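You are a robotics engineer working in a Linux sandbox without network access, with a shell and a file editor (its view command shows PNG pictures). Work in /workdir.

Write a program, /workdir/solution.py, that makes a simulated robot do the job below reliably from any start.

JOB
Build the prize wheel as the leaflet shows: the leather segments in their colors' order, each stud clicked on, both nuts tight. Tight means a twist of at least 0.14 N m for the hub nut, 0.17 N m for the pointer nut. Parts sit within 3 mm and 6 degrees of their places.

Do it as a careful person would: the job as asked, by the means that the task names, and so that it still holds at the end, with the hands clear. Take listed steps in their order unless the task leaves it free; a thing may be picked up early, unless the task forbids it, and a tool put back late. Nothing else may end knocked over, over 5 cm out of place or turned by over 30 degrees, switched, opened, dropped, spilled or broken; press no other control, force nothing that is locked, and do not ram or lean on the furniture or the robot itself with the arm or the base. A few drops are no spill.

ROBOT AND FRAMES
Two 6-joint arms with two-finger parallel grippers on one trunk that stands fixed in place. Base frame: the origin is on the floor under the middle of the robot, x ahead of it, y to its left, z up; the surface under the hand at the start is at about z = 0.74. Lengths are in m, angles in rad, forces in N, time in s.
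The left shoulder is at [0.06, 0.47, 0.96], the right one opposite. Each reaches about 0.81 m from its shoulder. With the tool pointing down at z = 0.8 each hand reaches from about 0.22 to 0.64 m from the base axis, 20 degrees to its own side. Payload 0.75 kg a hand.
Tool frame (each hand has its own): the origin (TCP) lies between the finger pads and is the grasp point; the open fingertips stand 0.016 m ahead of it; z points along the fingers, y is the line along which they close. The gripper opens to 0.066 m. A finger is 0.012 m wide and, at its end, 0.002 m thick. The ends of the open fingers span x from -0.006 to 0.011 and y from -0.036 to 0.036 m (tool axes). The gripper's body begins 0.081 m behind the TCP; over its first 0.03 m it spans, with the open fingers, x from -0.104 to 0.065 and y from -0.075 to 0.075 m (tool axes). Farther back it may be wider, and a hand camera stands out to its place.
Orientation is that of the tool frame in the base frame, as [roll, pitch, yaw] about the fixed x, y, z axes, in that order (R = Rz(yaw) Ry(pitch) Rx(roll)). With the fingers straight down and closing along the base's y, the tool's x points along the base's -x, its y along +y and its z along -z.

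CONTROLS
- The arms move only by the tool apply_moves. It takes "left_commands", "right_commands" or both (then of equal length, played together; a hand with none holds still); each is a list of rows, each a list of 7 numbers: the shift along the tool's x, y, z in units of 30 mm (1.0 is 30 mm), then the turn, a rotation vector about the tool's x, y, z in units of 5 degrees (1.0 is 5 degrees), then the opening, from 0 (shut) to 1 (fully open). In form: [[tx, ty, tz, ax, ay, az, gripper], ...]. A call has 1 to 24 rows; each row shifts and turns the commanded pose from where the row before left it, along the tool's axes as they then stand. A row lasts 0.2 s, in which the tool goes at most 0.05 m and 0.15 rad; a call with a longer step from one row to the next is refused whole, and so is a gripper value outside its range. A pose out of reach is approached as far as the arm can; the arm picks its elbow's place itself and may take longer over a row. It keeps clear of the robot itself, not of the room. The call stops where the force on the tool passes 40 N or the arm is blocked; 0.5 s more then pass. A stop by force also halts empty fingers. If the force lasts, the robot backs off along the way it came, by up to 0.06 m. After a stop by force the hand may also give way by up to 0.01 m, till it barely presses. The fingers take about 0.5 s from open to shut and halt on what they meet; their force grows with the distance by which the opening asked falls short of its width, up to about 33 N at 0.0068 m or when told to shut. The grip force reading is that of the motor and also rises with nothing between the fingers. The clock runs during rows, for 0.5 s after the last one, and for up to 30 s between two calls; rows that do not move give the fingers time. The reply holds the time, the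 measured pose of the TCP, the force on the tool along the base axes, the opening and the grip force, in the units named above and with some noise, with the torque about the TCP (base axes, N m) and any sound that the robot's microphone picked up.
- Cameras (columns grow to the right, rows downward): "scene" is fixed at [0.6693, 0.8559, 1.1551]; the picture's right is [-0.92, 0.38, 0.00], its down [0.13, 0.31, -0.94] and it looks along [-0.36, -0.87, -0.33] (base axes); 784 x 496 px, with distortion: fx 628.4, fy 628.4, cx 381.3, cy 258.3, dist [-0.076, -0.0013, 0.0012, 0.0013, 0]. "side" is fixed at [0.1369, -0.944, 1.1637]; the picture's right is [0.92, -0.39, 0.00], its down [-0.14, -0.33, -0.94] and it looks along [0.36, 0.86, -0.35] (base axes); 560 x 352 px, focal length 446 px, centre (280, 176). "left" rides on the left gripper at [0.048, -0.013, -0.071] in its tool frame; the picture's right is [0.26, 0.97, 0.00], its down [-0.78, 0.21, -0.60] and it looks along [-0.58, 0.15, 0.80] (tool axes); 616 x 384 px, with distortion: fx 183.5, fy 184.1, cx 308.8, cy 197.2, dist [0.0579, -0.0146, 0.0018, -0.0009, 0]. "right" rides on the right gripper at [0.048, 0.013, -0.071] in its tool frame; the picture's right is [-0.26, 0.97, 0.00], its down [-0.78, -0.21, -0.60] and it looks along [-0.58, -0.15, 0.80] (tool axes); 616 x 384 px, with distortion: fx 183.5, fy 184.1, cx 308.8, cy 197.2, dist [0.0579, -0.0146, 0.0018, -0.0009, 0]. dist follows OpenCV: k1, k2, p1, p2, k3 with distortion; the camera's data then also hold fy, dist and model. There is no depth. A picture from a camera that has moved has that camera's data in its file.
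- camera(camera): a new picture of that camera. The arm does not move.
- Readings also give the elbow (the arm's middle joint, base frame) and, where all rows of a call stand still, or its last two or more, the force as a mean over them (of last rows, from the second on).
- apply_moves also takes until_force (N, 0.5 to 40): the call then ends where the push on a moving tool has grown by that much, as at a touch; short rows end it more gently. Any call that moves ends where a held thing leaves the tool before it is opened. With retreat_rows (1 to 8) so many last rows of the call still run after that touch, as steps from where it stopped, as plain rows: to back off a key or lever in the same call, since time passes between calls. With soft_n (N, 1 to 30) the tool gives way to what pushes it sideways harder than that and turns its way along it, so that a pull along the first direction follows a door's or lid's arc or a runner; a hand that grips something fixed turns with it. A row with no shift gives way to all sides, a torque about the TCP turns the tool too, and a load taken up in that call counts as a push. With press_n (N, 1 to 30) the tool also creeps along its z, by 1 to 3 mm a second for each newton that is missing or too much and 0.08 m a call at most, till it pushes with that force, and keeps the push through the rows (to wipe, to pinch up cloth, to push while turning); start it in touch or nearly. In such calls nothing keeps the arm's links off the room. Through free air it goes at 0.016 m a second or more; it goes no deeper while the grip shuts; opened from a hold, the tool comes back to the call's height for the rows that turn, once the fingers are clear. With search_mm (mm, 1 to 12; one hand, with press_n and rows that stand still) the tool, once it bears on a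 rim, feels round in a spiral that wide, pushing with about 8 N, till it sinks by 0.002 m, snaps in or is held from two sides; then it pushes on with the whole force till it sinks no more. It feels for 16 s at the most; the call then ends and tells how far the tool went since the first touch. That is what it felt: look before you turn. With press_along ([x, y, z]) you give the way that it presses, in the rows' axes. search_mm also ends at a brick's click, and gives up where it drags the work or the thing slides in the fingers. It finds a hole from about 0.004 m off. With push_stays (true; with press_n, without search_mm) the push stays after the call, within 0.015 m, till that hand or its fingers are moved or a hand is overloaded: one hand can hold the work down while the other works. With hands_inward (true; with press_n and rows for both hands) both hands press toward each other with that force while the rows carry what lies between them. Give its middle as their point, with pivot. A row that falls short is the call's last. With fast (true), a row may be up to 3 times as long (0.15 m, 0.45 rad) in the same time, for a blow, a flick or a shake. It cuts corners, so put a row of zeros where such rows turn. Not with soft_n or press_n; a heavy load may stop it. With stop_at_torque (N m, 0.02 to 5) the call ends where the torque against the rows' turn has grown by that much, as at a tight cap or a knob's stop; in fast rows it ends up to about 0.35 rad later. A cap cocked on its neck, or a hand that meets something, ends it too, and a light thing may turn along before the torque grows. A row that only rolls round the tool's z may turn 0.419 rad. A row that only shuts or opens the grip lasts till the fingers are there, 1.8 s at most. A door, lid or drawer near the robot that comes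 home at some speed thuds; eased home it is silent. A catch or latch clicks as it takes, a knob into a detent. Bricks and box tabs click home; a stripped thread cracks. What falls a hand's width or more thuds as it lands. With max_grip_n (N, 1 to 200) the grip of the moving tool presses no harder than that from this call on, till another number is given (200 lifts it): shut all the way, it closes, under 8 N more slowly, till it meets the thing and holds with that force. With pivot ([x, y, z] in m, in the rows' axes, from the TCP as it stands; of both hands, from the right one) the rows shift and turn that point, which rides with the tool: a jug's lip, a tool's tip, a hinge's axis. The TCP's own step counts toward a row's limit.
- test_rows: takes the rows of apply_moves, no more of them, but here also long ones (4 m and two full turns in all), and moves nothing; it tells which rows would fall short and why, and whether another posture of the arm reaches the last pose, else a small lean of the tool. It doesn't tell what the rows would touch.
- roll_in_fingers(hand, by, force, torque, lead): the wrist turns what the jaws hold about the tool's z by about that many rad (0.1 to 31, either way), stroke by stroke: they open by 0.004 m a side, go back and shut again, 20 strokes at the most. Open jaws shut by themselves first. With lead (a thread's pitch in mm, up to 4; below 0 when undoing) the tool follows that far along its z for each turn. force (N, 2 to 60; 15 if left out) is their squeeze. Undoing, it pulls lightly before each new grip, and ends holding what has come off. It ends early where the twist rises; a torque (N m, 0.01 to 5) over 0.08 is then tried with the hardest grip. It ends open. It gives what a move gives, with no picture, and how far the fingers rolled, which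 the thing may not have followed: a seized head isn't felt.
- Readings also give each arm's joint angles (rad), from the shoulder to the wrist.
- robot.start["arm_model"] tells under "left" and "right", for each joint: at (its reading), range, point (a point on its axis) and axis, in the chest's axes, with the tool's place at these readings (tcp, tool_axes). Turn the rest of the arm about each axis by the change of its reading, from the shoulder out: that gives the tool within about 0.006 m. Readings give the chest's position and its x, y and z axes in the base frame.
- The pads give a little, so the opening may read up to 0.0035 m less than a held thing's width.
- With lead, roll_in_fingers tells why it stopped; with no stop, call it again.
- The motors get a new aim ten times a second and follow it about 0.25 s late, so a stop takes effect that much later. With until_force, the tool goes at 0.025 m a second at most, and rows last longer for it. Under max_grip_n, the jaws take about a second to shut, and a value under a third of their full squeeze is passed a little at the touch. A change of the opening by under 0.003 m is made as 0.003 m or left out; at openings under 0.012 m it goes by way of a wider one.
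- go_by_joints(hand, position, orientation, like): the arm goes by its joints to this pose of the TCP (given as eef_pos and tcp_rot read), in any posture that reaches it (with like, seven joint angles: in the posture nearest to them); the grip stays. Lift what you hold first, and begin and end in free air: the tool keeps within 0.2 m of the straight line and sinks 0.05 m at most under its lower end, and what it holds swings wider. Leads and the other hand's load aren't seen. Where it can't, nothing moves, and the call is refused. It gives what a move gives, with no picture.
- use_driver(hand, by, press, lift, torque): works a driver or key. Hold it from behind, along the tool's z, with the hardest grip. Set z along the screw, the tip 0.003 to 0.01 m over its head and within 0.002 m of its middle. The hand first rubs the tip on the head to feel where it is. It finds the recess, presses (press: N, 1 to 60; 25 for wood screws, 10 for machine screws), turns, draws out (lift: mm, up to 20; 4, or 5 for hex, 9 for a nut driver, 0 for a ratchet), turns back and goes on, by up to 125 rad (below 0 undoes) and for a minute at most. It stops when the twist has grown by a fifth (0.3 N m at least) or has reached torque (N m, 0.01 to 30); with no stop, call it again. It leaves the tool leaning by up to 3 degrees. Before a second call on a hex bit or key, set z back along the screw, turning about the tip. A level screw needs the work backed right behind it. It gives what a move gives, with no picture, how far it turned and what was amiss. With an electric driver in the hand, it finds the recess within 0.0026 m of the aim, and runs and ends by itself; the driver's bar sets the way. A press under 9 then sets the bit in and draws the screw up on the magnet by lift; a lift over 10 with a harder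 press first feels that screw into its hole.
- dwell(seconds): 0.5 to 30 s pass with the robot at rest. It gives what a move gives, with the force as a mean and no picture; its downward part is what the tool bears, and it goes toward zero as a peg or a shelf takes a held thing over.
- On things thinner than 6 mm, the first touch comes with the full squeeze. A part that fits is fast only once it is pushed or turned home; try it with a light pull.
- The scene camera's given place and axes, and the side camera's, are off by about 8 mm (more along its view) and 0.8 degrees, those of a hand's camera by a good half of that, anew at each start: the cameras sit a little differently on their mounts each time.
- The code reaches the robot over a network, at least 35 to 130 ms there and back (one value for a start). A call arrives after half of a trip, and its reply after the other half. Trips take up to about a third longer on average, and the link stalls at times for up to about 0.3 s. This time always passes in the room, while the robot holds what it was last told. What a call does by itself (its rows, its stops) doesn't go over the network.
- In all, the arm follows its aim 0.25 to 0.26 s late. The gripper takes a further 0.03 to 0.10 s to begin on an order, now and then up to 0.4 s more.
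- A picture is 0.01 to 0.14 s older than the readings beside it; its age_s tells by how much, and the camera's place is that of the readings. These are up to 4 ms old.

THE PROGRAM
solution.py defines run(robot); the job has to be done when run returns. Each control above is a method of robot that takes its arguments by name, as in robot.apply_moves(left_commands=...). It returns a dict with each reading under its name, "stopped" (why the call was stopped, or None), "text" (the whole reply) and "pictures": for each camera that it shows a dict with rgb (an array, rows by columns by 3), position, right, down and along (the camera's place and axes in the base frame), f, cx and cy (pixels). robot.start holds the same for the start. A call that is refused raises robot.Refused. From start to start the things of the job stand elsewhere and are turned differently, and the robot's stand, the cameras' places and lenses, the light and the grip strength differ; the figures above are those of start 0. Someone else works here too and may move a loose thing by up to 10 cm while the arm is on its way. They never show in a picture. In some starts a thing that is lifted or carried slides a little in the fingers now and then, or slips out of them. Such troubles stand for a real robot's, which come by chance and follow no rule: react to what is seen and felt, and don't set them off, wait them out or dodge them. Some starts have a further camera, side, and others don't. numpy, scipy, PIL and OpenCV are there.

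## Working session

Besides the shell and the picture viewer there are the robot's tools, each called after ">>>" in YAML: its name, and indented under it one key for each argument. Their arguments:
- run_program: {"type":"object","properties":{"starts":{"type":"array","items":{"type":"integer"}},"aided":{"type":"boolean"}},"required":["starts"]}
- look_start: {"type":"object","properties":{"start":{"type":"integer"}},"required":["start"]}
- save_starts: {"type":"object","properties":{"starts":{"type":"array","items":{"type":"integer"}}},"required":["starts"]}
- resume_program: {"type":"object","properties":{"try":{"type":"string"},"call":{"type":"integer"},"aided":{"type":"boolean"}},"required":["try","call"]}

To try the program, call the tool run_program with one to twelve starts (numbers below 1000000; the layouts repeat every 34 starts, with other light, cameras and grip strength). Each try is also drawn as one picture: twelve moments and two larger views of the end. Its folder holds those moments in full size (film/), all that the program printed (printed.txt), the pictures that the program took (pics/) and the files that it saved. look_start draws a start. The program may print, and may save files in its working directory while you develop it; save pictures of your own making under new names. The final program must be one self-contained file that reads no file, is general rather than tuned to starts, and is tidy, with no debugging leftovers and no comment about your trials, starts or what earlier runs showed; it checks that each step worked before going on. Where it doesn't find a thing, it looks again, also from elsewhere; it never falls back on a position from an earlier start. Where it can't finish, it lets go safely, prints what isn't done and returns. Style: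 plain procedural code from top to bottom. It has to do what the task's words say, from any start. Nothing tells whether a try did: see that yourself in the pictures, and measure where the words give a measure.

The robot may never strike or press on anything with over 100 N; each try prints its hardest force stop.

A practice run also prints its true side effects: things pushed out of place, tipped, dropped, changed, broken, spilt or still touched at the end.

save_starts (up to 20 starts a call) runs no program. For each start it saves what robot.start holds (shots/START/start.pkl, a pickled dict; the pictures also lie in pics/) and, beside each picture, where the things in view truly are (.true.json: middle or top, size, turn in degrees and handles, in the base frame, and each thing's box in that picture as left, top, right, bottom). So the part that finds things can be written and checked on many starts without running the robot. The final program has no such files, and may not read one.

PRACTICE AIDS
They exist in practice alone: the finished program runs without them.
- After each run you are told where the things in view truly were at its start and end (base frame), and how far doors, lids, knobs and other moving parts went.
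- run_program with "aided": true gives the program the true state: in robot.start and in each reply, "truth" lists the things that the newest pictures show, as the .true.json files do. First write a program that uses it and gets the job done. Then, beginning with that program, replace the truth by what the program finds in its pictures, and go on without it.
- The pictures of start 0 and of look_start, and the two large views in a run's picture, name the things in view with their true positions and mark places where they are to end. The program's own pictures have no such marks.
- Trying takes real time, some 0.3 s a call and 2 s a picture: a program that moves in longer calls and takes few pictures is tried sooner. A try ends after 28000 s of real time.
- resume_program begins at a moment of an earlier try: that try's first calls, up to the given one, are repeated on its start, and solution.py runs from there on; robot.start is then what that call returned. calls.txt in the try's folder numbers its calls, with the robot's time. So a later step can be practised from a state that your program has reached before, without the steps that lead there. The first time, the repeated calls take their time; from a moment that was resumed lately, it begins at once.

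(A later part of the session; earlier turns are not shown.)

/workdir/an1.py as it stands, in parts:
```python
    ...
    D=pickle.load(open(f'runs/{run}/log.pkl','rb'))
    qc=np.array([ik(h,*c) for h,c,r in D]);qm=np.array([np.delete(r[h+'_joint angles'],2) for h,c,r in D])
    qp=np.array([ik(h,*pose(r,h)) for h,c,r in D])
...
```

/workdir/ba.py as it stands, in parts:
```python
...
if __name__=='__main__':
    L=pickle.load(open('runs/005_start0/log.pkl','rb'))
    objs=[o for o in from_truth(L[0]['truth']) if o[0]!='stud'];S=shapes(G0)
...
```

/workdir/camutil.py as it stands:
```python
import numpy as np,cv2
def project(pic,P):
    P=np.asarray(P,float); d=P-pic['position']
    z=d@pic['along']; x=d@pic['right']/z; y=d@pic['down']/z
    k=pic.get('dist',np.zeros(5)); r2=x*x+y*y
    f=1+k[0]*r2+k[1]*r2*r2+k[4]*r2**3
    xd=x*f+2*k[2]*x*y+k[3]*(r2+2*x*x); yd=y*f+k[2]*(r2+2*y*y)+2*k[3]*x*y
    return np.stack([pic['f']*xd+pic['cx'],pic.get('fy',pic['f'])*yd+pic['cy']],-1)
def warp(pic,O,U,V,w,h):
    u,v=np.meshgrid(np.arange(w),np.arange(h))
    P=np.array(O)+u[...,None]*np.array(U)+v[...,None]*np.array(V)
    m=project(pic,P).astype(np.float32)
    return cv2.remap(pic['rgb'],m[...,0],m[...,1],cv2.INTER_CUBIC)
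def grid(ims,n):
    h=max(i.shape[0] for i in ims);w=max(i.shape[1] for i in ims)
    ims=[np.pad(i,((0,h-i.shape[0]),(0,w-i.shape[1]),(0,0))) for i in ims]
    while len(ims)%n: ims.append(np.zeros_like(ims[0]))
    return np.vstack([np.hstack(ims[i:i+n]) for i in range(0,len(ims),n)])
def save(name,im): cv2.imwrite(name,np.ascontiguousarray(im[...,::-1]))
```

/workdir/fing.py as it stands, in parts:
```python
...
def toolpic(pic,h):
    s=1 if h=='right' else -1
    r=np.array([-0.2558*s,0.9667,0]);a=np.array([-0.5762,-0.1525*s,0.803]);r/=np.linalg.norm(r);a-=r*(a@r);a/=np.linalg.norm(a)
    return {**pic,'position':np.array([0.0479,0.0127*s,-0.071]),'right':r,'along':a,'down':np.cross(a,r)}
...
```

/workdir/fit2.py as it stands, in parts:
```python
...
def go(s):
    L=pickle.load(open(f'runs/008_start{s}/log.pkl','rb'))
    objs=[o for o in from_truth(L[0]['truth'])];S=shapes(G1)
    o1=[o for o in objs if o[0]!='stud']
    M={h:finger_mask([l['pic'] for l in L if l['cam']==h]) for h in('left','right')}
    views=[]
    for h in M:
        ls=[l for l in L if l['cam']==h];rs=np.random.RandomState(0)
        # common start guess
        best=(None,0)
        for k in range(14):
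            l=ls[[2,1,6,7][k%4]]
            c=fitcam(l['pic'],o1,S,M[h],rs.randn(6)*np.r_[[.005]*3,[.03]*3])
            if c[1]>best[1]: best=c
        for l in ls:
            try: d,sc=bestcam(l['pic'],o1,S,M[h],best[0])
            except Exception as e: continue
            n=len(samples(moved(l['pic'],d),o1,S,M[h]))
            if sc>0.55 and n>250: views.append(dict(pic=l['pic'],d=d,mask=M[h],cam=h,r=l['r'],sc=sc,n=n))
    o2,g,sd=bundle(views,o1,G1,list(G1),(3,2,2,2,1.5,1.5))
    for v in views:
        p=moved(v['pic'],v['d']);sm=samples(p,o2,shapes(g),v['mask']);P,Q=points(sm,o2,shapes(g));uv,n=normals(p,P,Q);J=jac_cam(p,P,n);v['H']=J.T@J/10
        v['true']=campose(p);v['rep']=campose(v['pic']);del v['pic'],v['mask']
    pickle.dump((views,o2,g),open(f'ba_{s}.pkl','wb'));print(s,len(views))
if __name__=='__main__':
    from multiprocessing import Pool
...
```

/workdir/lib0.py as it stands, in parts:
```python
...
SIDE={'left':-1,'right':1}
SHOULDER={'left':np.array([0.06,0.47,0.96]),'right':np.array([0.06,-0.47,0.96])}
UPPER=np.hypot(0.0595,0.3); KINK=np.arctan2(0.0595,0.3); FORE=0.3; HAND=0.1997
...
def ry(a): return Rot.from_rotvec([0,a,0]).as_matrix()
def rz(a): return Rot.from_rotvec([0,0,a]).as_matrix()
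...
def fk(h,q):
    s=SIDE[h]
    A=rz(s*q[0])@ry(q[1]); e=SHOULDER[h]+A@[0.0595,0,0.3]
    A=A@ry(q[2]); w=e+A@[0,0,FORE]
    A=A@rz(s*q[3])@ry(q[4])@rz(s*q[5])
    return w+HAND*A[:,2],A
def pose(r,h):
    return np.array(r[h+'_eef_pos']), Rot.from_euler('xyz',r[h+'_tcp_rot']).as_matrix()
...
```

View /workdir/v/a.png

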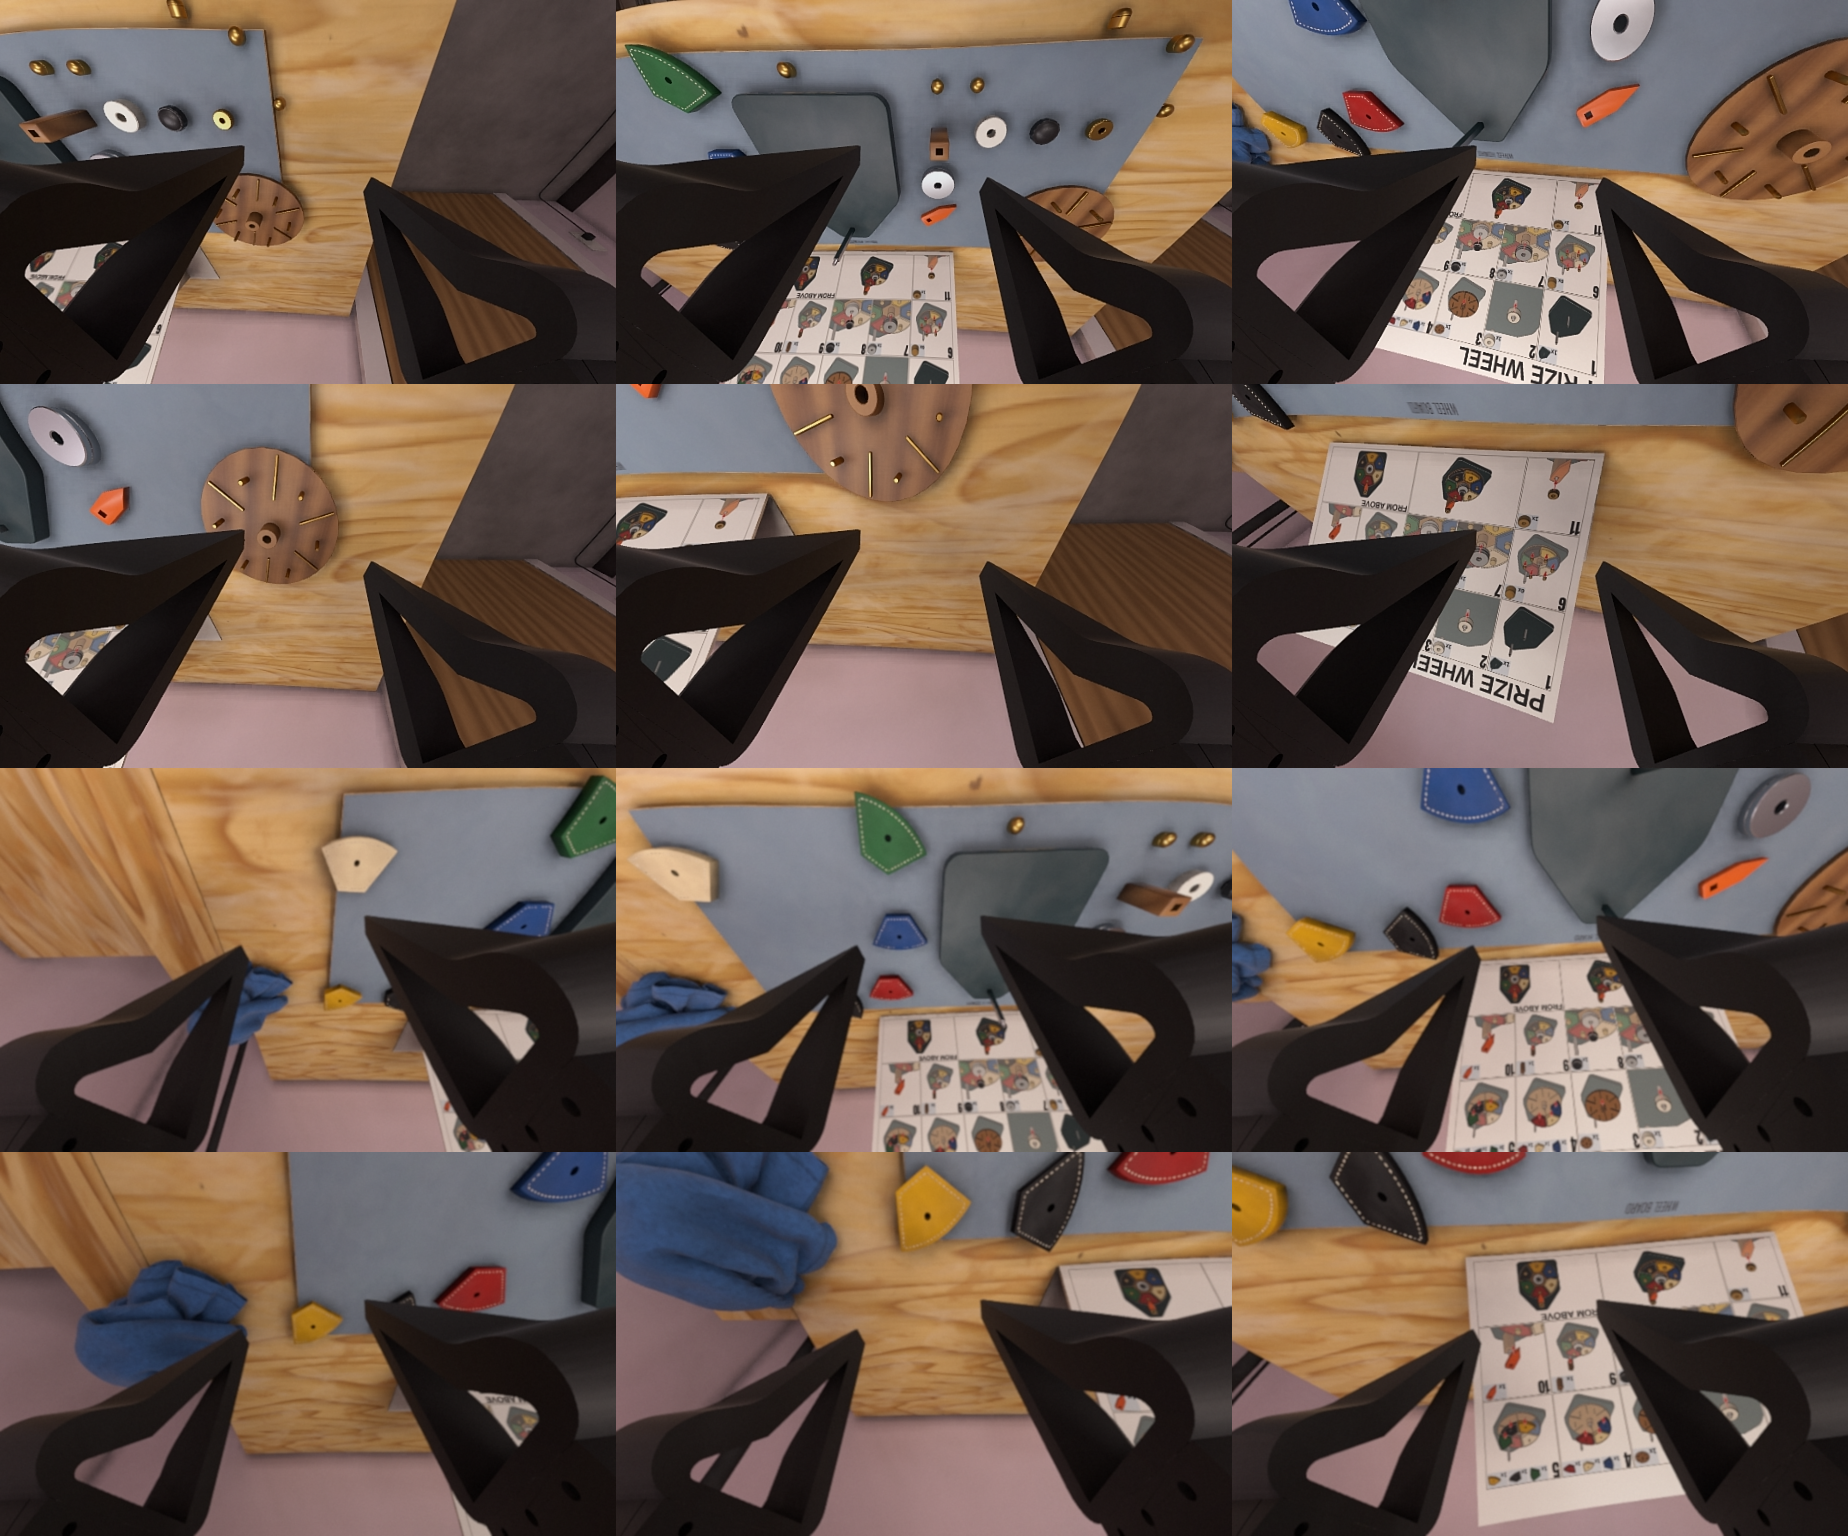

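```bash
cd /workdir && cat > reg.py <<'E'
import pickle,numpy as np
from lib0 import *
def frames(h,q):
    s=SIDE[h];Z=np.array([0,0,1.]);Y=np.array([0,1.,0])
    o=SHOULDER[h];ax=[s*Z];pt=[o]
    A=rz(s*q[0]);ax.append(A@Y);pt.append(o)
    A=A@ry(q[1]);e=o+A@[0.0595,0,0.3];ax.append(A@Y);pt.append(e)
    A=A@ry(q[2]);w=e+A@[0,0,FORE];ax.append(s*A@Z);pt.append(w)
    A=A@rz(s*q[3]);ax.append(A@Y);pt.append(w)
    A=A@ry(q[4]);ax.append(s*A@Z);pt.append(w)
    A=A@rz(s*q[5])
    return np.array(ax),np.array(pt),w+HAND*A[:,2],A,e,w
D=[]
for s in (35,45,51,52,54,55,57,64):
    V,o,g=pickle.load(open(f'ba_{s}.pkl','rb'))
    for h in SIDE:
        prev=None
        for v in V:
            if v['cam']!=h: continue
            q=np.delete(v['r'][h+'_joint angles'],2)
            ax,pt,tcp,A,e,w=frames(h,q);C=v['rep'][0]
            d=np.r_[v['true'][0]-C,Rot.from_matrix(v['true'][1]@v['rep'][1].T).as_rotvec()]
            Jq=np.vstack([np.cross(ax,C-pt).T,ax.T])
            Jm=np.zeros((6,6));Jm[:3,:3]=A;Jm[3:,3:]=A
            Jb=np.zeros((6,6));Jb[:3,:3]=np.eye(3);Jb[3:,3:]=np.eye(3);Jb[:3,3:]=np.cross(np.eye(3),C-SHOULDER[h]).T
            G=np.array([0,0,-1.]);ms=[(0.8,(SHOULDER[h]+e)/2,1),(0.5,(e+w)/2,2),(0.7,w+0.08*A[:,2],5)]
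            tau=np.array([sum(m*9.81*np.cross(c-pt[j],G)@ax[j] for m,c,l in ms if l>=j) for j in range(6)])
            D.append(dict(s=s,h=h,q=q,d=d,Jq=Jq,Jm=Jm,Jb=Jb,tau=tau,H=v['H'],sc=v['sc'],n=v['n'],A=A,dq=q-prev if prev is not None else q*0,tcp=tcp,C=C,ax=ax,pt=pt,e=e,w=w));prev=q
def fit(locfn,locsd,globfn,globsd,show=False):
    keys=sorted({(x['s'],x['h']) for x in D});nl=len(locsd);ng=len(globsd);N=nl*len(keys)+ng
    w=np.ones(len(D));Js=[]
    for x in D:
        J=np.zeros((6,N));k=keys.index((x['s'],x['h']));J[:,k*nl:k*nl+nl]=locfn(x)
        if ng: J[:,-ng:]=globfn(x)
        Js.append(J)
    Ws=[np.linalg.inv(np.linalg.inv(x['H']*10)+np.diag([0.0005**2]*3+[0.003**2]*3)) for x in D]
    for it in range(8):
        H=np.diag(1/np.r_[np.tile(locsd,len(keys)),globsd]**2);b=np.zeros(N)
        for x,J,W,k in zip(D,Js,Ws,w): H+=k*J.T@W@J;b+=k*J.T@W@x['d']
        e=np.linalg.solve(H,b);R=np.array([x['d']-J@e for x,J in zip(D,Js)])
        chi=np.array([r@W@r for r,W in zip(R,Ws)]);w=1/(1+chi/20)
    ok=chi<60
    print('n',len(D),ok.sum(),'medchi %.1f'%np.median(chi),'rms',(R[ok].std(0)*1e3).round(2),'glob',(e[N-ng:]*1e3).round(1),(np.sqrt(np.diag(np.linalg.inv(H)))[N-ng:]*1e3).round(1))
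    if show:
        for k,a in zip(keys,e[:N-ng].reshape(-1,nl)): print(k,(a*1e3).round(1))
        print('sd',(e[:N-ng].reshape(-1,nl).std(0)*1e3).round(1))
    return R,chi
if __name__=='__main__':
    M=[0.005]*3+[0.01]*3
    fit(lambda x:x['Jm'],[0.01]*3+[0.05]*3,None,[])
    fit(lambda x:np.c_[x['Jq'],x['Jm']],[0.03]*6+M,None,[],True)
    fit(lambda x:np.c_[x['Jq'],x['Jm']],[0.03]*6+M,lambda x:x['Jq']*x['tau'],[0.05]*6)
    fit(lambda x:np.c_[x['Jq'],x['Jm']],[0.03]*6+M,lambda x:np.c_[x['Jq']*x['tau'],x['Jq']*np.sign(x['dq'])],[0.05]*12)
    fit(lambda x:np.c_[x['Jq'],x['Jm']],[0.03]*6+M,lambda x:np.c_[x['Jq']*x['tau'],x['Jq']*np.tanh(x['tau']*30)],[0.05]*12)
    fit(lambda x:np.c_[x['Jq'],x['Jm'],x['Jb']],[0.03]*6+M+[0.003]*3+[0.01]*3,lambda x:x['Jq']*x['tau'],[0.05]*6,True)
    fit(lambda x:np.c_[x['Jq'],x['Jm'],x['Jq']*x['q']],[0.03]*6+M+[0.01]*6,lambda x:x['Jq']*x['tau'],[0.05]*6,True)
E
python3 reg.py
```

```text
n 223 154 medchi 26.5 rms [1.3  1.11 1.3  6.11 5.81 6.25] glob [] []
n 223 215 medchi 7.6 rms [1.24 1.07 1.06 3.43 3.26 1.86] glob [] []
(35, 'left') [-13.1 -14.6  16.3  39.9 -26.8 -33.9   1.7   0.7   0.3  -0.5  -3.7   4.1]
(35, 'right') [ 16.6 -25.3  32.3  -8.7 -50.2  31.9   0.1   2.4   0.4  -0.1   4.1   3.7]
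(45, 'left') [ 10.3  17.8 -25.8 -47.9  35.6 -22.3  -0.2   1.2  -4.6  -4.2   0.2   2.7]
(45, 'right') [ -0.1   1.8  -0.8 -12.    7.6  -5.3   0.5  -0.8  -3.7  -3.1  -2.2  -0.4]
(51, 'left') [ 15.7  -2.    1.  -36.1 -17.4  -6.    7.6   1.4  -5.2  -0.7   6.5   0.4]
(51, 'right') [ -5.   -8.9   3.9  15.1   7.  -28.4  -0.6  -0.    1.7  -7.5  -0.   -2.8]
(52, 'left') [  7.7   5.1 -12.7 -20.3  14.8   9.2   1.8   1.9  -3.2  -1.5   2.6  -1.3]
(52, 'right') [  7.8   2.9  -6.  -26.2  16.8  17.5  -1.2  -3.4   0.4  -1.4   4.    2.5]
(54, 'left') [  6.8   5.6 -14.5 -20.6  12.8   5.8  -2.9   1.3  -0.8   3.4  10.4  -0.9]
(54, 'right') [-9.3  4.2 -6.7 11.3 21.3 -4.7  6.3  1.8 -0.9 -3.4 -9.2 -0.8]
(55, 'left') [-23.7 -10.3  -5.8  -1.6  63.7 -85.1  -5.1   1.4   5.7   4.   14.9   9.3]
(55, 'right') [-10.5   1.2  -0.5  17.8  11.3 -72.7   3.7  -1.   -5.5  -6.9   8.1  -7.8]
(57, 'left') [ 22.7  12.7 -19.  -71.8  21.7 -19.3   2.6  -3.6  -5.4  -3.4   1.2   2.3]
(57, 'right') [ -4.   -2.8   4.8   5.5   1.1 -18.   -1.4  -4.7  -2.5  -2.8   9.6  -0.8]
(64, 'left') [ -7.6   4.1 -15.2   7.8  23.7  -9.1   0.4   3.3  -1.1  -2.4  -1.4   0.9]
(64, 'right') [-16.5  -7.9   9.   46.   -9.8   2.3  -0.7   2.    1.9  -3.1  -6.2   0.7]
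sd [12.8 10.3 13.9 29.9 25.3 29.3  3.1  2.3  3.   3.   6.2  3.5]
n 223 216 medchi 7.3 rms [1.23 1.08 1.07 3.32 3.3  1.86] glob [  0.    0.3  -2.9 117.8   0.3  -0. ] [50.   0.1  1.2 40.1  2.1 50. ]
n 223 216 medchi 6.9 rms [1.22 1.08 1.08 3.3  3.31 1.78] glob [ 0.   0.3 -3.2 96.6  0.8 -0.   0.3 -0.3 -0.4 -0.4 -0.  -0.2] [50.   0.1  1.2 41.   2.2 50.   0.1  0.2  0.2  0.2  0.3  0.3]
n 223 216 medchi 7.2 rms [1.21 1.09 1.07 3.19 3.43 1.91] glob [ 0.   0.3 -2.9  0.5  2.8 -0.   0.  -2.7  4.8 12.1 -0.8 -0. ] [50.   0.1  1.4 50.   2.8 50.  50.   7.5  8.2  2.8  0.7 50. ]
n 223 221 medchi 2.7 rms [0.94 0.63 0.75 2.46 3.25 1.7 ] glob [ 0.   0.1 -4.2 69.6 -1.6 -0. ] [50.   0.2  1.3 43.4  1.9 50. ]
(35, 'left') [-11.2   5.6   8.   40.8 -29.9 -34.    0.7   1.    1.   -1.1  -0.3   3.8  -5.9   3.3   3.1  -1.6  -2.4   1.2]
(35, 'right') [  5.1  -1.7  13.  -11.2 -43.9  23.5   0.3   3.2  -0.4  -0.4   2.5   2.2  -8.6  -1.4   1.7   2.8   4.    0.6]
(45, 'left') [ 12.2   9.    2.9 -45.   29.4 -20.2   1.4   2.4  -4.2  -2.3  -0.8   1.6   5.   -1.6   1.7   4.3  -3.6  -1.4]
(45, 'right') [  2.3  -8.1  15.4 -11.    8.4  -3.    0.8  -0.7  -3.7  -3.4  -3.4  -0.2   2.3  -0.4   0.   -4.9   4.5   0.3]
(51, 'left') [ 12.    0.6   6.3 -32.6 -16.8  -8.6   5.6   2.2  -4.    2.    5.7   0.2  -4.   -0.1   1.9   6.1   1.   -1.3]
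(51, 'right') [ -4.7  -6.8   2.   12.    8.5 -29.1  -0.4   0.2   0.7  -5.5   0.2  -3.   -2.3  -1.5   1.   -1.9  11.7  -0.5]
(52, 'left') [  7.3   5.4  -4.3 -17.6  18.6   9.5   2.    0.3  -2.3  -1.1   0.6  -1.    0.8   2.2   0.9   2.8   0.1  -0.8]
(52, 'right') [  4.5  -1.    6.4 -24.3  17.   14.6  -0.8  -3.7  -0.2  -2.4   3.4   2.2  -0.1   1.4  -0.6  -3.7   0.7   0.5]
(54, 'left') [  7.2   8.2  -6.7 -18.7  10.1   6.3  -2.8   1.1   0.    2.9  10.6  -0.9  -0.7   1.8   2.9   3.3   2.4  -0.8]
(54, 'right') [-4.   7.3 14.6 10.1 15.8 -0.7  7.   2.2 -0.5 -1.6 -8.2 -0.1  3.2 -1.5  1.2  5.  -7.2 -0.4]
(55, 'left') [-12.8  -6.   13.   -1.5  71.  -81.5  -1.4   3.5   1.6  -1.8  -5.4   8.9   9.4  -2.3   2.3  -7.7   7.    1.4]
(55, 'right') [ -5.   -3.8  13.   19.   10.8 -69.5   4.3  -0.5  -4.2  -4.9   7.6  -7.5   2.4  -2.2   1.7  -3.1   3.4  -0.6]
(57, 'left') [ 21.4  -0.3   1.7 -69.6  20.3 -19.    2.8  -3.7  -4.5  -2.9  -0.    2.2   2.4  -0.3   0.7   5.7   4.8  -2.4]
(57, 'right') [ -1.2 -10.1  17.4   4.9   1.5 -15.5  -0.9  -4.4  -1.8  -2.3   9.1  -0.8   1.5  -0.8   0.9  -3.2   6.2  -0.1]
(64, 'left') [-2.  -4.7  8.1  8.4 19.2 -5.5  1.2  2.2 -1.1 -5.5 -5.   0.6  4.5  2.   2.3  1.5  6.2  0.2]
(64, 'right') [-10.7   1.5  11.5  45.7  -7.7   6.4  -0.9   3.6   3.2  -0.8  -5.    0.4  -0.1  -4.4   1.5   3.6  -1.9  -1.2]
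sd [ 9.2  5.9  6.8 28.9 25.  27.8  2.6  2.5  2.3  2.3  5.3  3.3  4.2  2.   0.9  4.1  4.6  1. ]
n 223 220 medchi 4.2 rms [1.1  0.8  0.89 3.33 3.53 2.59] glob [ 0.   0.2 -0.1 86.4 -2.6 -0. ] [50.   0.5  1.5 40.8  4.5 50. ]
(35, 'left') [-20.4 -26.4  25.2  42.4 -24.5 -34.9   0.7   0.9   2.1  -2.   -1.2   4.3  14.1   7.9  -2.3   1.4  -2.7   0.8]
(35, 'right') [ -0.4 -36.7  42.1  -7.7 -39.5  28.4   0.3   4.5   2.8  -0.8   3.9   2.3  17.5   7.7  -4.5  -2.2  -4.9   0.8]
(45, 'left') [ 14.6  23.5 -55.9 -47.1  32.3 -21.6   1.    2.   -6.2  -5.   -1.3   2.   -5.9   6.1  12.8   2.4   7.6  -3.2]
(45, 'right') [  1.4   3.1  -1.1 -12.1   9.9  -4.8   0.6  -0.9  -4.   -3.2  -2.9  -0.3  -1.9  -3.2  -0.1   0.4  -1.6  -1.3]
(51, 'left') [ 12.8 -12.7  10.6 -35.5 -13.8  -6.6   6.    1.1  -3.8  -0.6   6.1   0.5   6.1   5.1  -1.6  -1.8  -2.2   1.4]
(51, 'right') [-10.  -11.6   8.9  16.6   7.8 -29.4  -0.6  -0.    1.8  -6.1   1.   -3.2   6.7   0.9  -2.3  -3.3  -1.7   0.3]
(52, 'left') [  5.7   3.6 -19.8 -17.7  14.6   7.5   1.3   2.   -3.6  -2.5   0.4  -1.5   2.6   2.9   5.5  -0.4   2.6   1.1]
(52, 'right') [  7.7   1.8 -12.8 -26.2  18.2  17.4  -1.1  -3.4   0.7  -1.1   3.6   2.5   0.2   1.2   3.3   0.5   0.6  -0.2]
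(54, 'left') [  2.8   1.6 -18.2 -18.3  13.8   4.6  -2.9   1.2  -0.5   2.3  10.5  -0.7   5.    4.1   2.8  -0.5   0.3  -2.1]
(54, 'right') [ -7.8   5.3 -16.9  11.1  19.5  -4.    6.5   1.4  -1.   -3.6  -9.5  -0.5  -2.5  -0.4   4.8   2.9   3.   -1.3]
(55, 'left') [ -7.8   5.8 -63.8   5.7  78.7 -89.5  -3.1   3.    4.    3.9  -0.3   9.5 -23.2   9.1  17.9  -5.7  13.   -1.8]
(55, 'right') [-10.1  -0.   -0.5  18.   15.7 -72.7   3.7  -0.9  -5.2  -7.2   7.5  -7.8  -0.6  -1.   -0.   -0.6  -2.9  -0.2]
(57, 'left') [ 24.4  12.2 -33.6 -72.4  19.  -18.7   2.6  -3.6  -5.5  -2.8   0.7   2.1  -2.7   3.5   8.2  -1.4   4.6   0.4]
(57, 'right') [ -3.5  -3.6   3.5   5.4   1.3 -17.6  -1.3  -4.6  -2.5  -3.2   9.8  -0.7  -0.9   0.1   0.8  -0.8   0.1  -1.8]
(64, 'left') [ -6.1   1.9 -29.4   8.9  27.9  -9.3   0.8   3.5  -0.7  -3.2  -2.4   0.8  -2.4   5.3   7.3   0.5   0.1  -1.8]
(64, 'right') [-19.9 -10.1  22.   46.6  -5.    1.4  -1.    2.5   2.2  -3.1  -6.1   0.1   4.1  -3.3  -6.6  -1.4  -5.2  -0.5]
sd [11.8 14.  27.7 30.3 25.4 29.5  2.7  2.5  3.2  2.7  5.3  3.5  8.7  3.7  6.2  2.   4.6  1.3]
```

```bash
cd /workdir && cat > reg2.py <<'E'
from reg import *
M=[0.003]*3+[0.008]*3
def links(x):
    J=np.zeros((6,3));J[:3,0]=(x['e']-SHOULDER[x['h']])/UPPER;J[:3,1]=(x['w']-x['e'])/FORE;J[:3,2]=x['A'][:,2];return J
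Q=[0.012]*3+[0.035]*3
sag=lambda x:x['Jq']*x['tau']
print('links');fit(lambda x:np.c_[x['Jq'],x['Jm'],links(x)],Q+M+[0.004]*3,sag,[0.05]*6)
print('base xyz');fit(lambda x:np.c_[x['Jq'],x['Jm'],x['Jb'][:,:3]],Q+M+[0.004]*3,sag,[0.05]*6,True)
print('base rot');fit(lambda x:np.c_[x['Jq'],x['Jm'],x['Jb'][:,3:]],Q+M+[0.01]*3,sag,[0.05]*6)
print('base xyz+play');fit(lambda x:np.c_[x['Jq'],x['Jm'],x['Jb'][:,:3]],Q+M+[0.004]*3,lambda x:np.c_[sag(x),x['Jq']*np.tanh(x['tau']*30)],[0.05]*12)
print('base xyz+dir');fit(lambda x:np.c_[x['Jq'],x['Jm'],x['Jb'][:,:3]],Q+M+[0.004]*3,lambda x:np.c_[sag(x),x['Jq']*np.sign(x['dq'])],[0.05]*12)
print('base all+links');R,chi=fit(lambda x:np.c_[x['Jq'],x['Jm'],x['Jb'],links(x)],Q+M+[0.004]*3+[0.005]*3+[0.003]*3,sag,[0.05]*6)
R,chi=fit(lambda x:np.c_[x['Jq'],x['Jm'],x['Jb'][:,:3]],Q+M+[0.004]*3,sag,[0.05]*6)
for x,r,c in list(zip(D,R,chi))[:60]: print(x['s'],x['h'],x['q'].round(2),(r*1e3).round(1),round(c,1),round(x['sc'],2),x['n'])
E
python3 reg2.py; python3 - <<'E'
import pickle,numpy as np
for s in range(0,34,4):
    d=pickle.load(open(f'/workdir/shots/{s}/start.pkl','rb'))
    print(s,d['text'].split('chest position')[1][:90].replace('\n',' '),[j['point'] for j in d['arm_model']['left']['joints']][:2] if 'joints' in d['arm_model']['left'] else list(d['arm_model']['left']))
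E
```

```text
links
n 223 217 medchi 5.7 rms [1.12 1.08 0.84 3.32 3.28 1.83] glob [  0.    0.1   0.1 118.9  -1.4  -0. ] [50.   0.2  1.  39.9  1.9 50. ]
base xyz
n 223 221 medchi 3.4 rms [0.95 0.68 0.9  2.91 3.25 1.77] glob [  0.   -0.   -2.2 119.5  -2.1  -0. ] [50.   0.2  1.  40.3  1.8 50. ]
(35, 'left') [-12.6   3.3   3.5  41.5 -30.8 -36.6   0.7   0.9   1.2  -1.3  -0.6   1.7  -5.9   3.2   3.6]
(35, 'right') [  6.   -2.2   9.5  -8.3 -44.1  25.3   0.1   3.2  -0.2  -2.1   3.5   0.4  -8.2  -1.7   1.6]
(45, 'left') [ 13.4  12.2  -2.3 -48.   27.4 -21.7   1.8   2.3  -4.2  -4.3  -3.1   0.1   4.8  -2.    3.5]
(45, 'right') [  3.   -1.4  10.8 -11.6   7.   -2.9   0.8  -0.6  -3.6  -2.5  -2.9   0.1   2.4  -0.5   0.3]
(51, 'left') [ 13.3   4.7   2.4 -35.5 -19.3  -9.6   5.7   2.4  -3.7  -0.3   6.2  -0.9  -4.2  -0.7   2.9]
(51, 'right') [ -4.1   1.8   0.2  15.6   4.7 -29.3  -0.7   0.2   1.8  -6.6   2.1  -1.5  -1.8  -2.4   2.2]
(52, 'left') [  8.3   7.   -8.1 -18.6  17.3   9.8   2.1   0.5  -2.3  -2.    0.7  -0.7   0.9   1.8   1.1]
(52, 'right') [  5.4   2.    1.5 -26.8  16.6  15.9  -0.9  -3.7  -0.3  -1.8   3.5   1.9  -0.1   1.5  -0.5]
(54, 'left') [  8.4  11.3 -10.  -19.4   9.2   7.1  -2.8   1.1   0.2   2.5  10.4  -0.6  -0.4   1.8   3.1]
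(54, 'right') [-4.5 -0.4  9.2 11.1 16.7 -0.9  6.9  2.1 -0.6 -2.7 -9.  -0.1  3.3 -1.5  1.2]
(55, 'left') [-13.2  -5.8   7.7   4.2  73.8 -85.2  -0.7   4.3  -0.1   3.1  -6.1   3.5  11.3  -3.    1.1]
(55, 'right') [ -4.8   0.6   8.5  19.   10.3 -72.8   4.3  -0.3  -3.8  -4.6   7.5  -3.4   2.7  -2.4   2.1]
(57, 'left') [ 24.6   5.8  -2.8 -72.5  20.5 -17.7   2.9  -3.7  -4.6  -3.   -0.2   1.6   2.7  -0.5   0.6]
(57, 'right') [ -0.8  -3.6  13.1   5.9   0.4 -16.3  -1.   -4.3  -1.4  -2.5   9.7   0.5   1.7  -1.1   1.3]
(64, 'left') [-2.1 -0.1  4.   9.7 18.3 -6.1  1.1  2.1 -1.  -4.7 -3.5 -0.2  4.7  2.2  2. ]
(64, 'right') [-12.   -2.1   7.   46.9  -8.    7.1  -0.9   3.5   3.3  -1.8  -5.1  -0.6  -0.   -4.4   1.6]
sd [10.2  4.9  6.5 30.4 25.6 29.2  2.6  2.5  2.3  2.4  5.5  1.5  4.5  2.1  1.1]
base rot
n 223 217 medchi 5.8 rms [1.22 1.04 0.95 2.92 3.25 1.79] glob [ 0.   0.2 -1.6 64.6 -0.1 -0. ] [50.   0.1  0.9 42.2  2.  50. ]
base xyz+play
n 223 221 medchi 3.4 rms [0.94 0.68 0.89 2.8  3.34 1.82] glob [ 0.   0.2 -3.7  1.  -1.6 -0.   0.   0.5  8.  11.8  0.1 -0. ] [50.   0.2  1.5 50.   2.6 50.  50.   3.4  4.7  2.9  0.7 50. ]
base xyz+dir
n 223 221 medchi 3.2 rms [0.94 0.68 0.89 2.91 3.27 1.63] glob [  0.    0.1  -2.  110.3  -2.6  -0.    0.3  -0.1   0.   -0.3  -0.1  -0.5] [50.   0.2  1.  41.1  2.  50.   0.1  0.2  0.2  0.2  0.2  0.2]
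base all+links
n 223 221 medchi 2.1 rms [0.88 0.59 0.75 2.53 3.18 1.7 ] glob [ 0.   0.  -0.7 23.  -2.4 -0. ] [50.   0.2  1.  43.3  1.8 50. ]
n 223 221 medchi 3.4 rms [0.95 0.68 0.9  2.91 3.25 1.77] glob [  0.   -0.   -2.2 119.5  -2.1  -0. ] [50.   0.2  1.  40.3  1.8 50. ]
35 left [ 0.17 -0.2   2.19  0.02  1.14 -0.09] [-1.1  0.3  0.9  2.8  2.  -0.2] 6.6 0.83 591
35 left [0.95 0.4  1.41 0.   1.33 0.68] [-1.   0.4  0.  -3.1 -3.4 -1.1] 4.2 0.76 932
35 left [0.77 0.73 0.87 0.   1.34 0.52] [ 0.1 -0.4  0.2 -1.1 -0.9 -0.2] 1.1 0.75 1413
35 left [ 0.23  0.32  1.56  0.02  1.27 -0.04] [0.5 0.  1.3 1.9 5.1 0.6] 7.7 0.72 905
35 left [ 0.19  0.67  0.98  0.02  1.42 -0.08] [ 2.7  0.   0.3  1.9 12.1  1.4] 7.8 0.79 435
35 left [0.58 0.75 0.89 0.02 1.07 0.31] [ 0.8 -0.5  0.2 -0.3  2.6  0.6] 1.6 0.81 315
35 left [ 0.99  0.66  0.93 -0.    1.3   0.14] [-0.1 -0.9 -0.7 -2.6 -3.8  0. ] 6.2 0.83 857
35 left [ 0.3   0.18  1.71  0.02  1.   -0.  ] [0.2 0.1 0.4 2.4 2.9 0. ] 1.7 0.73 941
35 left [0.31 0.29 1.72 0.02 0.86 0.1 ] [ 0.8 -0.2  0.2  1.3  5.2 -1.1] 3.0 0.78 908
35 left [ 0.89 -0.28  2.47  0.08  0.16  0.13] [-0.8  0.1 -1.7 -2.3 -1.8 -2.1] 12.4 0.77 1549
35 left [0.32 0.4  1.44 0.01 1.31 1.85] [ 0.4  2.3 -0.2 -9.2  4.   0.3] 7.7 0.86 612
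35 left [0.38 0.61 1.11 0.01 1.42 0.71] [  1.    2.3   0.6 -10.6   3.9   1.6] 9.2 0.81 671
35 left [ 1.07  0.53  1.3  -0.    0.8  -0.12] [-0.4 -0.7 -0.6 -3.4 -4.7 -0.8] 6.1 0.84 664
35 left [ 0.32  0.46  1.35  0.02  1.35 -1.53] [ 0.4  0.1 -0.4 -2.3  1.3  0.9] 1.8 0.83 1233
35 left [ 0.3   0.66  0.92  0.01  1.57 -1.89] [-0.1  0.   0.7 -1.7 -0.4  0.8] 1.8 0.87 1115
35 right [0.8  0.16 1.78 0.   1.21 0.53] [-0.7 -0.5  0.   1.9 -2.2  3.8] 4.6 0.65 977
35 right [0.63 0.58 1.13 0.   1.39 0.38] [ 0.7  0.4  0.5 -2.9  5.  -0.9] 5.6 0.65 1035
35 right [ 0.    0.62  1.06  0.02  1.39 -0.26] [-2.6 -2.3 -2.   2.3 -4.7 -1.6] 14.4 0.73 339
35 right [ 0.96  0.69  0.96 -0.    1.51  1.59] [-0.4  0.8 -0.2 -3.  -1.3  1.4] 3.9 0.74 853
35 right [0.6  0.39 1.48 0.   1.27 0.37] [ 1.  -0.6 -0.4  1.5 -0.5  0.4] 5.8 0.59 871
35 right [ 0.87  0.23  2.02 -0.02  0.11 -0.03] [-0.   0.4  0.4  1.9  2.4  0.4] 2.3 0.73 850
35 right [ 0.54 -0.04  2.27  0.02  0.38 -0.25] [-0.  -0.1 -0.5  0.6  0.1 -1.8] 1.1 0.61 975
35 right [ 0.97  0.72  0.96 -0.    1.46  0.2 ] [-0.4  0.7  0.9  0.6  0.8  0.8] 6.1 0.7 965
35 right [0.58 0.25 1.61 0.01 1.29 1.  ] [-0.2 -0.8 -0.4  1.   0.5  3.2] 3.7 0.7 764
35 right [0.87 0.54 1.22 0.   1.39 0.98] [ 0.8  0.9  0.5 -2.2  3.2  0.8] 7.1 0.71 1231
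35 right [ 0.58  0.21  1.85  0.    0.83 -0.02] [-0.5 -0.5 -1.1  2.2 -4.8 -2.8] 7.9 0.63 1035
35 right [ 0.89 -0.    2.26 -0.02  0.11 -0.08] [ 0.  -0.3  0.5  3.6  2.5  1.4] 3.3 0.59 876
45 left [ 0.18 -0.2   2.2   0.02  1.14 -0.09] [-1.1 -1.3  1.2  2.1  3.8  4.4] 4.9 0.76 432
45 left [0.95 0.4  1.41 0.   1.33 0.69] [-0.7  0.1 -1.5 -0.7 -0.9  1.2] 7.3 0.82 683
45 left [0.78 0.73 0.86 0.   1.35 0.52] [ 0.1 -0.4  0.  -1.9  0.1 -0.5] 1.0 0.7 1493
45 left [ 0.24  0.32  1.56  0.02  1.27 -0.02] [-0.2 -0.2  0.7  0.6  0.7  0.3] 2.0 0.74 832
45 left [ 0.18  0.66  0.98  0.02  1.42 -0.08] [ 1.1 -0.6  2.2  1.5  0.8  0.4] 17.8 0.79 648
45 left [0.59 0.74 0.9  0.01 1.06 0.31] [ 1.8 -0.6  0.7 -0.   5.5 -0.9] 5.6 0.73 582
45 left [0.92 0.55 1.24 0.   0.85 0.26] [-0.4 -0.  -0.7 -0.  -1.3 -0.1] 2.1 0.68 991
45 left [ 0.33  0.54  1.27  0.01  1.32 -0.98] [ 0.3 -0.2  0.3  0.7  1.7  2.4] 1.3 0.81 1097
45 left [0.24 0.16 2.   0.04 0.47 0.16] [ 0.5  0.8  0.1 -0.2 -0.7 -0.2] 3.3 0.8 859
45 left [ 0.65  0.15  2.05 -0.01  0.16  0.1 ] [-0.1  0.6 -0.9  0.9 -2.2 -0.6] 4.4 0.68 1274
45 left [ 0.28 -0.03  2.07  0.02  0.6   0.06] [-1.3 -0.   0.1  2.1 -0.3  0.9] 5.2 0.75 1176
45 left [0.26 0.21 1.69 0.02 0.98 0.31] [ 0.4  0.1  1.3  0.1  1.2 -0.1] 4.5 0.72 821
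45 left [ 0.91  0.61  1.25 -0.01  0.76  0.04] [-0.6 -0.7 -1.1  0.8 -3.6 -0.5] 9.0 0.69 876
45 left [0.24 0.07 2.08 0.04 0.22 0.25] [ 0.6  1.7 -1.3 -2.2 -4.1 -1. ] 8.1 0.73 335
45 left [ 0.32  0.3   1.68  0.01  0.9  -0.09] [ 1.1 -0.1  0.5  0.9  3.3 -0.6] 3.4 0.73 1071
45 right [-0.18 -0.19  2.19  0.02  1.14 -0.45] [ 0.6  1.2 -0.2 -1.8 -0.5 -1.8] 5.2 0.85 287
45 right [0.8  0.17 1.76 0.   1.21 0.53] [-0.3  0.3 -0.6 -0.2 -2.1  1.9] 1.5 0.72 614
45 right [0.63 0.58 1.12 0.   1.4  0.38] [ -3.1  -0.3  -1.1   0.9 -10.3   1.1] 23.1 0.69 879
45 right [ 0.    0.28  1.62  0.01  1.25 -0.26] [ -7.4   2.7   3.3 -13.3 -15.3 -14.5] 13.8 0.78 258
45 right [ 0.    0.63  1.05  0.02  1.39 -0.27] [ -1.1   1.5   6.3 -15.8  -1.7  -1.8] 36.9 0.74 388
45 right [0.44 0.7  0.94 0.01 1.27 0.16] [ 1.6 -0.8 -0.1  1.2  6.2  1.4] 8.0 0.68 672
45 right [0.75 0.3  1.61 0.   0.72 0.12] [ 0.4 -0.   0.3 -0.8  1.8  0.1] 1.1 0.8 972
45 right [ 0.6   0.24  1.83  0.01  0.82 -0.18] [-0.3  0.3 -0.2  0.7 -2.4 -1.6] 1.4 0.79 794
45 right [ 0.8   0.4   1.52  0.    0.72 -0.15] [ 0.7 -0.3  0.5  0.2  2.9  2.3] 3.0 0.79 620
45 right [ 0.44 -0.16  2.4   0.05  0.12 -0.04] [ 0.  -0.2  0.1 -0.1  0.9 -0.6] 0.4 0.75 1325
45 right [ 0.87  0.53  1.26 -0.    1.09 -0.23] [0.  0.1 1.2 0.7 2.8 1.7] 5.4 0.76 843
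45 right [ 0.48  0.36  1.65  0.01  0.89 -0.32] [-0.4  0.1 -0.3 -1.3 -2.1 -1.3] 1.5 0.72 934
45 right [0.75 0.73 0.83 0.   1.58 1.72] [-1.   0.7 -0.8 -1.3 -3.5  1.7] 6.0 0.83 535
45 right [0.49 0.61 1.04 0.01 1.5  0.94] [ 3.2 -0.5 -1.   1.1  9.6 -3.8] 21.8 0.74 676
45 right [ 0.78  0.5   1.32 -0.    0.82 -0.19] [-0.5 -0.6 -0.2  2.4 -1.6  1.8] 2.5 0.81 547
51 left [ 0.18 -0.2   2.19  0.01  1.14 -0.08] [-0.9  0.2 -0.4 -0.7 -3.1  1.4] 1.9 0.84 515
51 left [ 0.96  0.4   1.41 -0.    1.33  0.69] [-0.6  0.2 -1.1 -2.5 -0.6 -0.6] 5.3 0.78 780
51 left [ 0.78  0.74  0.85 -0.    1.35  0.52] [-0.4 -0.2 -1.1 -0.9 -0.6 -0.5] 4.8 0.74 1478
0 : [-0.0001, 0.0001, 0.96] chest axes: [[1.0, 0.0, 0.0], [0.0, 1.0, 0.0], [0.0, 0.0, 1.0]] ['at', 'range', 'point', 'axis', 'slides', 'tcp', 'tool_axes']
4 : [0.0002, 0.0002, 0.9599] chest axes: [[1.0, 0.0, 0.0], [0.0, 1.0, 0.0], [0.0, 0.0, 1.0]] ['at', 'range', 'point', 'axis', 'slides', 'tcp', 'tool_axes']
8 : [0.0001, -0.0, 0.9599] chest axes: [[1.0, 0.0004, 0.0], [-0.0004, 1.0, 0.0], [0.0, 0.0,  ['at', 'range', 'point', 'axis', 'slides', 'tcp', 'tool_axes']
12 : [-0.0001, 0.0001, 0.9602] chest axes: [[1.0, 0.0, 0.0], [0.0, 1.0, 0.0], [0.0, 0.0, 1.0] ['at', 'range', 'point', 'axis', 'slides', 'tcp', 'tool_axes']
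16 : [0.0, -0.0002, 0.96] chest axes: [[1.0, 0.0, 0.0], [0.0, 1.0, 0.0], [0.0, 0.0, 1.0]] ['at', 'range', 'point', 'axis', 'slides', 'tcp', 'tool_axes']
20 : [-0.0, 0.0, 0.96] chest axes: [[1.0, 0.0, 0.0], [0.0, 1.0, 0.0], [0.0, 0.0, 1.0]] ['at', 'range', 'point', 'axis', 'slides', 'tcp', 'tool_axes']
24 : [-0.0, -0.0, 0.96] chest axes: [[1.0, 0.0, 0.0], [0.0, 1.0, 0.0], [0.0, 0.0, 1.0]] ['at', 'range', 'point', 'axis', 'slides', 'tcp', 'tool_axes']
28 : [0.0, 0.0002, 0.96] chest axes: [[1.0, 0.0, 0.0], [0.0, 1.0, 0.0], [0.0, 0.0, 1.0]] ['at', 'range', 'point', 'axis', 'slides', 'tcp', 'tool_axes']
32 : [-0.0, -0.0002, 0.96] chest axes: [[1.0, 0.0, 0.0], [0.0, 1.0, 0.0], [0.0, 0.0, 1.0]] ['at', 'range', 'point', 'axis', 'slides', 'tcp', 'tool_axes']
```

```bash
cd /workdir && python3 - <<'E'
import pickle,numpy as np
from camutil import *
from lib0 import *
L=pickle.load(open('runs/005_start0/log.pkl','rb'))
save('v/a.png',grid([cv2.putText(l['pic']['rgb'][:260,100:516].copy(),str(i),(5,20),0,0.7,(255,0,0),2) for i,l in enumerate(L) if l['cam']=='left'],4))
L=pickle.load(open('runs/008_start35/log.pkl','rb'))
from fing import toolpic
for l in L[::3]:
    h=l['cam'];q=np.delete(l['r'][h+'_joint angles'],2);p,R=fk(h,q);p2,R2=pose(l['r'],h)
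    t=toolpic(l['pic'],h);Rm=np.c_[t['right'],t['down'],t['along']];Rc=np.c_[l['pic']['right'],l['pic']['down'],l['pic']['along']]
    R3=Rc@Rm.T;p3=l['pic']['position']-R3@t['position']
    print(h,((p-p2)*1e3).round(1),((p3-p2)*1e3).round(1),(Rot.from_matrix(R@R2.T).as_rotvec()*1e3).round(1),(Rot.from_matrix(R3@R2.T).as_rotvec()*1e3).round(1))
E
```

```text
left [ 0.1 -0.2  0.2] [ 0.6  0.3 -1.1] [ 1.1 -0.  -2.7] [ 1.2 -0.7 -1.8]
left [-0.1  0.2  0.3] [ 0.   0.9 -0.7] [ 1.5  1.5 -1.4] [ 2.3 -0.6 -0.7]
left [-0.2  0.2  0.4] [0.2 0.5 0.6] [ 2.1  0.4 -1.9] [ 1.7 -1.2 -1.3]
left [ 0.1 -0.1  0.1] [ 0.1  0.7 -0.5] [-0.4 -0.8  0.9] [-1.6 -3.5  0.9]
left [0.1 0.2 0. ] [0.5 0.1 0.1] [ 0.2  1.2 -1.2] [-1.6 -1.6 -1.9]
right [ 0.  -0.2  0.3] [-0.2  0.2  0.1] [-2.2 -0.9  1.1] [0.4 1.2 2. ]
right [-0.5 -0.4 -0.3] [-0.1  0.1  0.1] [-1.   1.5  0.1] [ 0.3 -1.5  0.8]
right [-0.6  0.2 -0.3] [0.  0.2 0.3] [1.1 1.2 1.8] [ 0.8 -0.2 -1.8]
right [-0.1 -0.   0. ] [-0.1 -0.1  0.5] [-0.7  0.2  0. ] [ 1.1 -0.4 -1.2]
right [ 0.1 -0.5  0. ] [0.6 0.5 0.6] [-1.1  1.6  1. ] [ 0.2 -1.2 -0.2]
```

View /workdir/v/a.png

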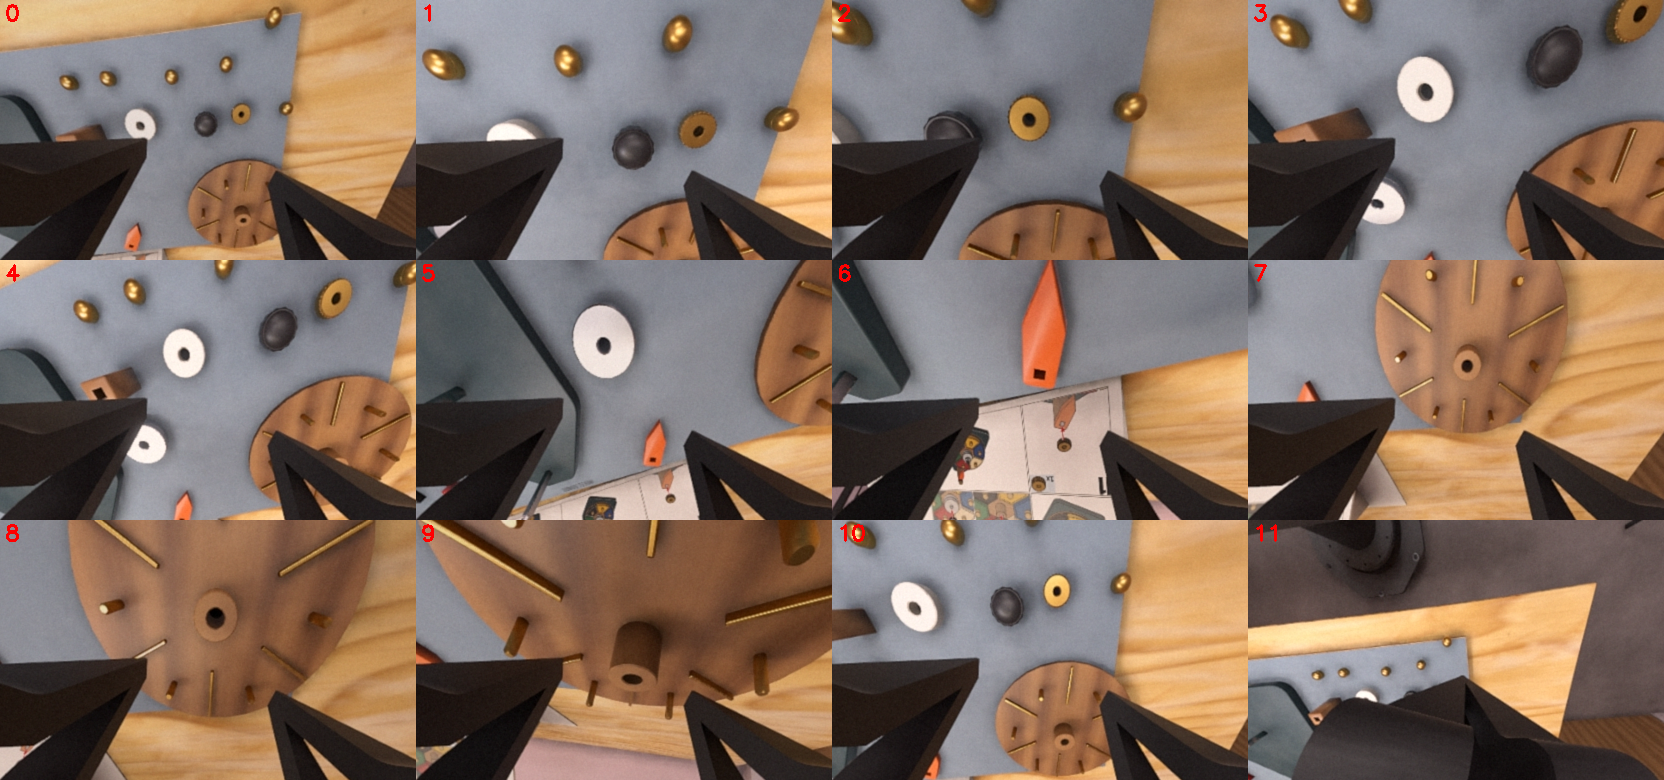

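```bash
cd /workdir && python3 - <<'E'
import pickle,numpy as np
from camutil import *
L=pickle.load(open('runs/006_start0/log.pkl','rb'))
g=lambda im:(255*(im/255.)**0.55).astype(np.uint8)
ims=[cv2.resize(g(L[i]['pic']['rgb'][110:,:]),None,fx=1.5,fy=1.5,interpolation=cv2.INTER_CUBIC) for i in (0,2,4,5)]
save('v/a.png',grid(ims,2))
E
```

```text
(no output)
```

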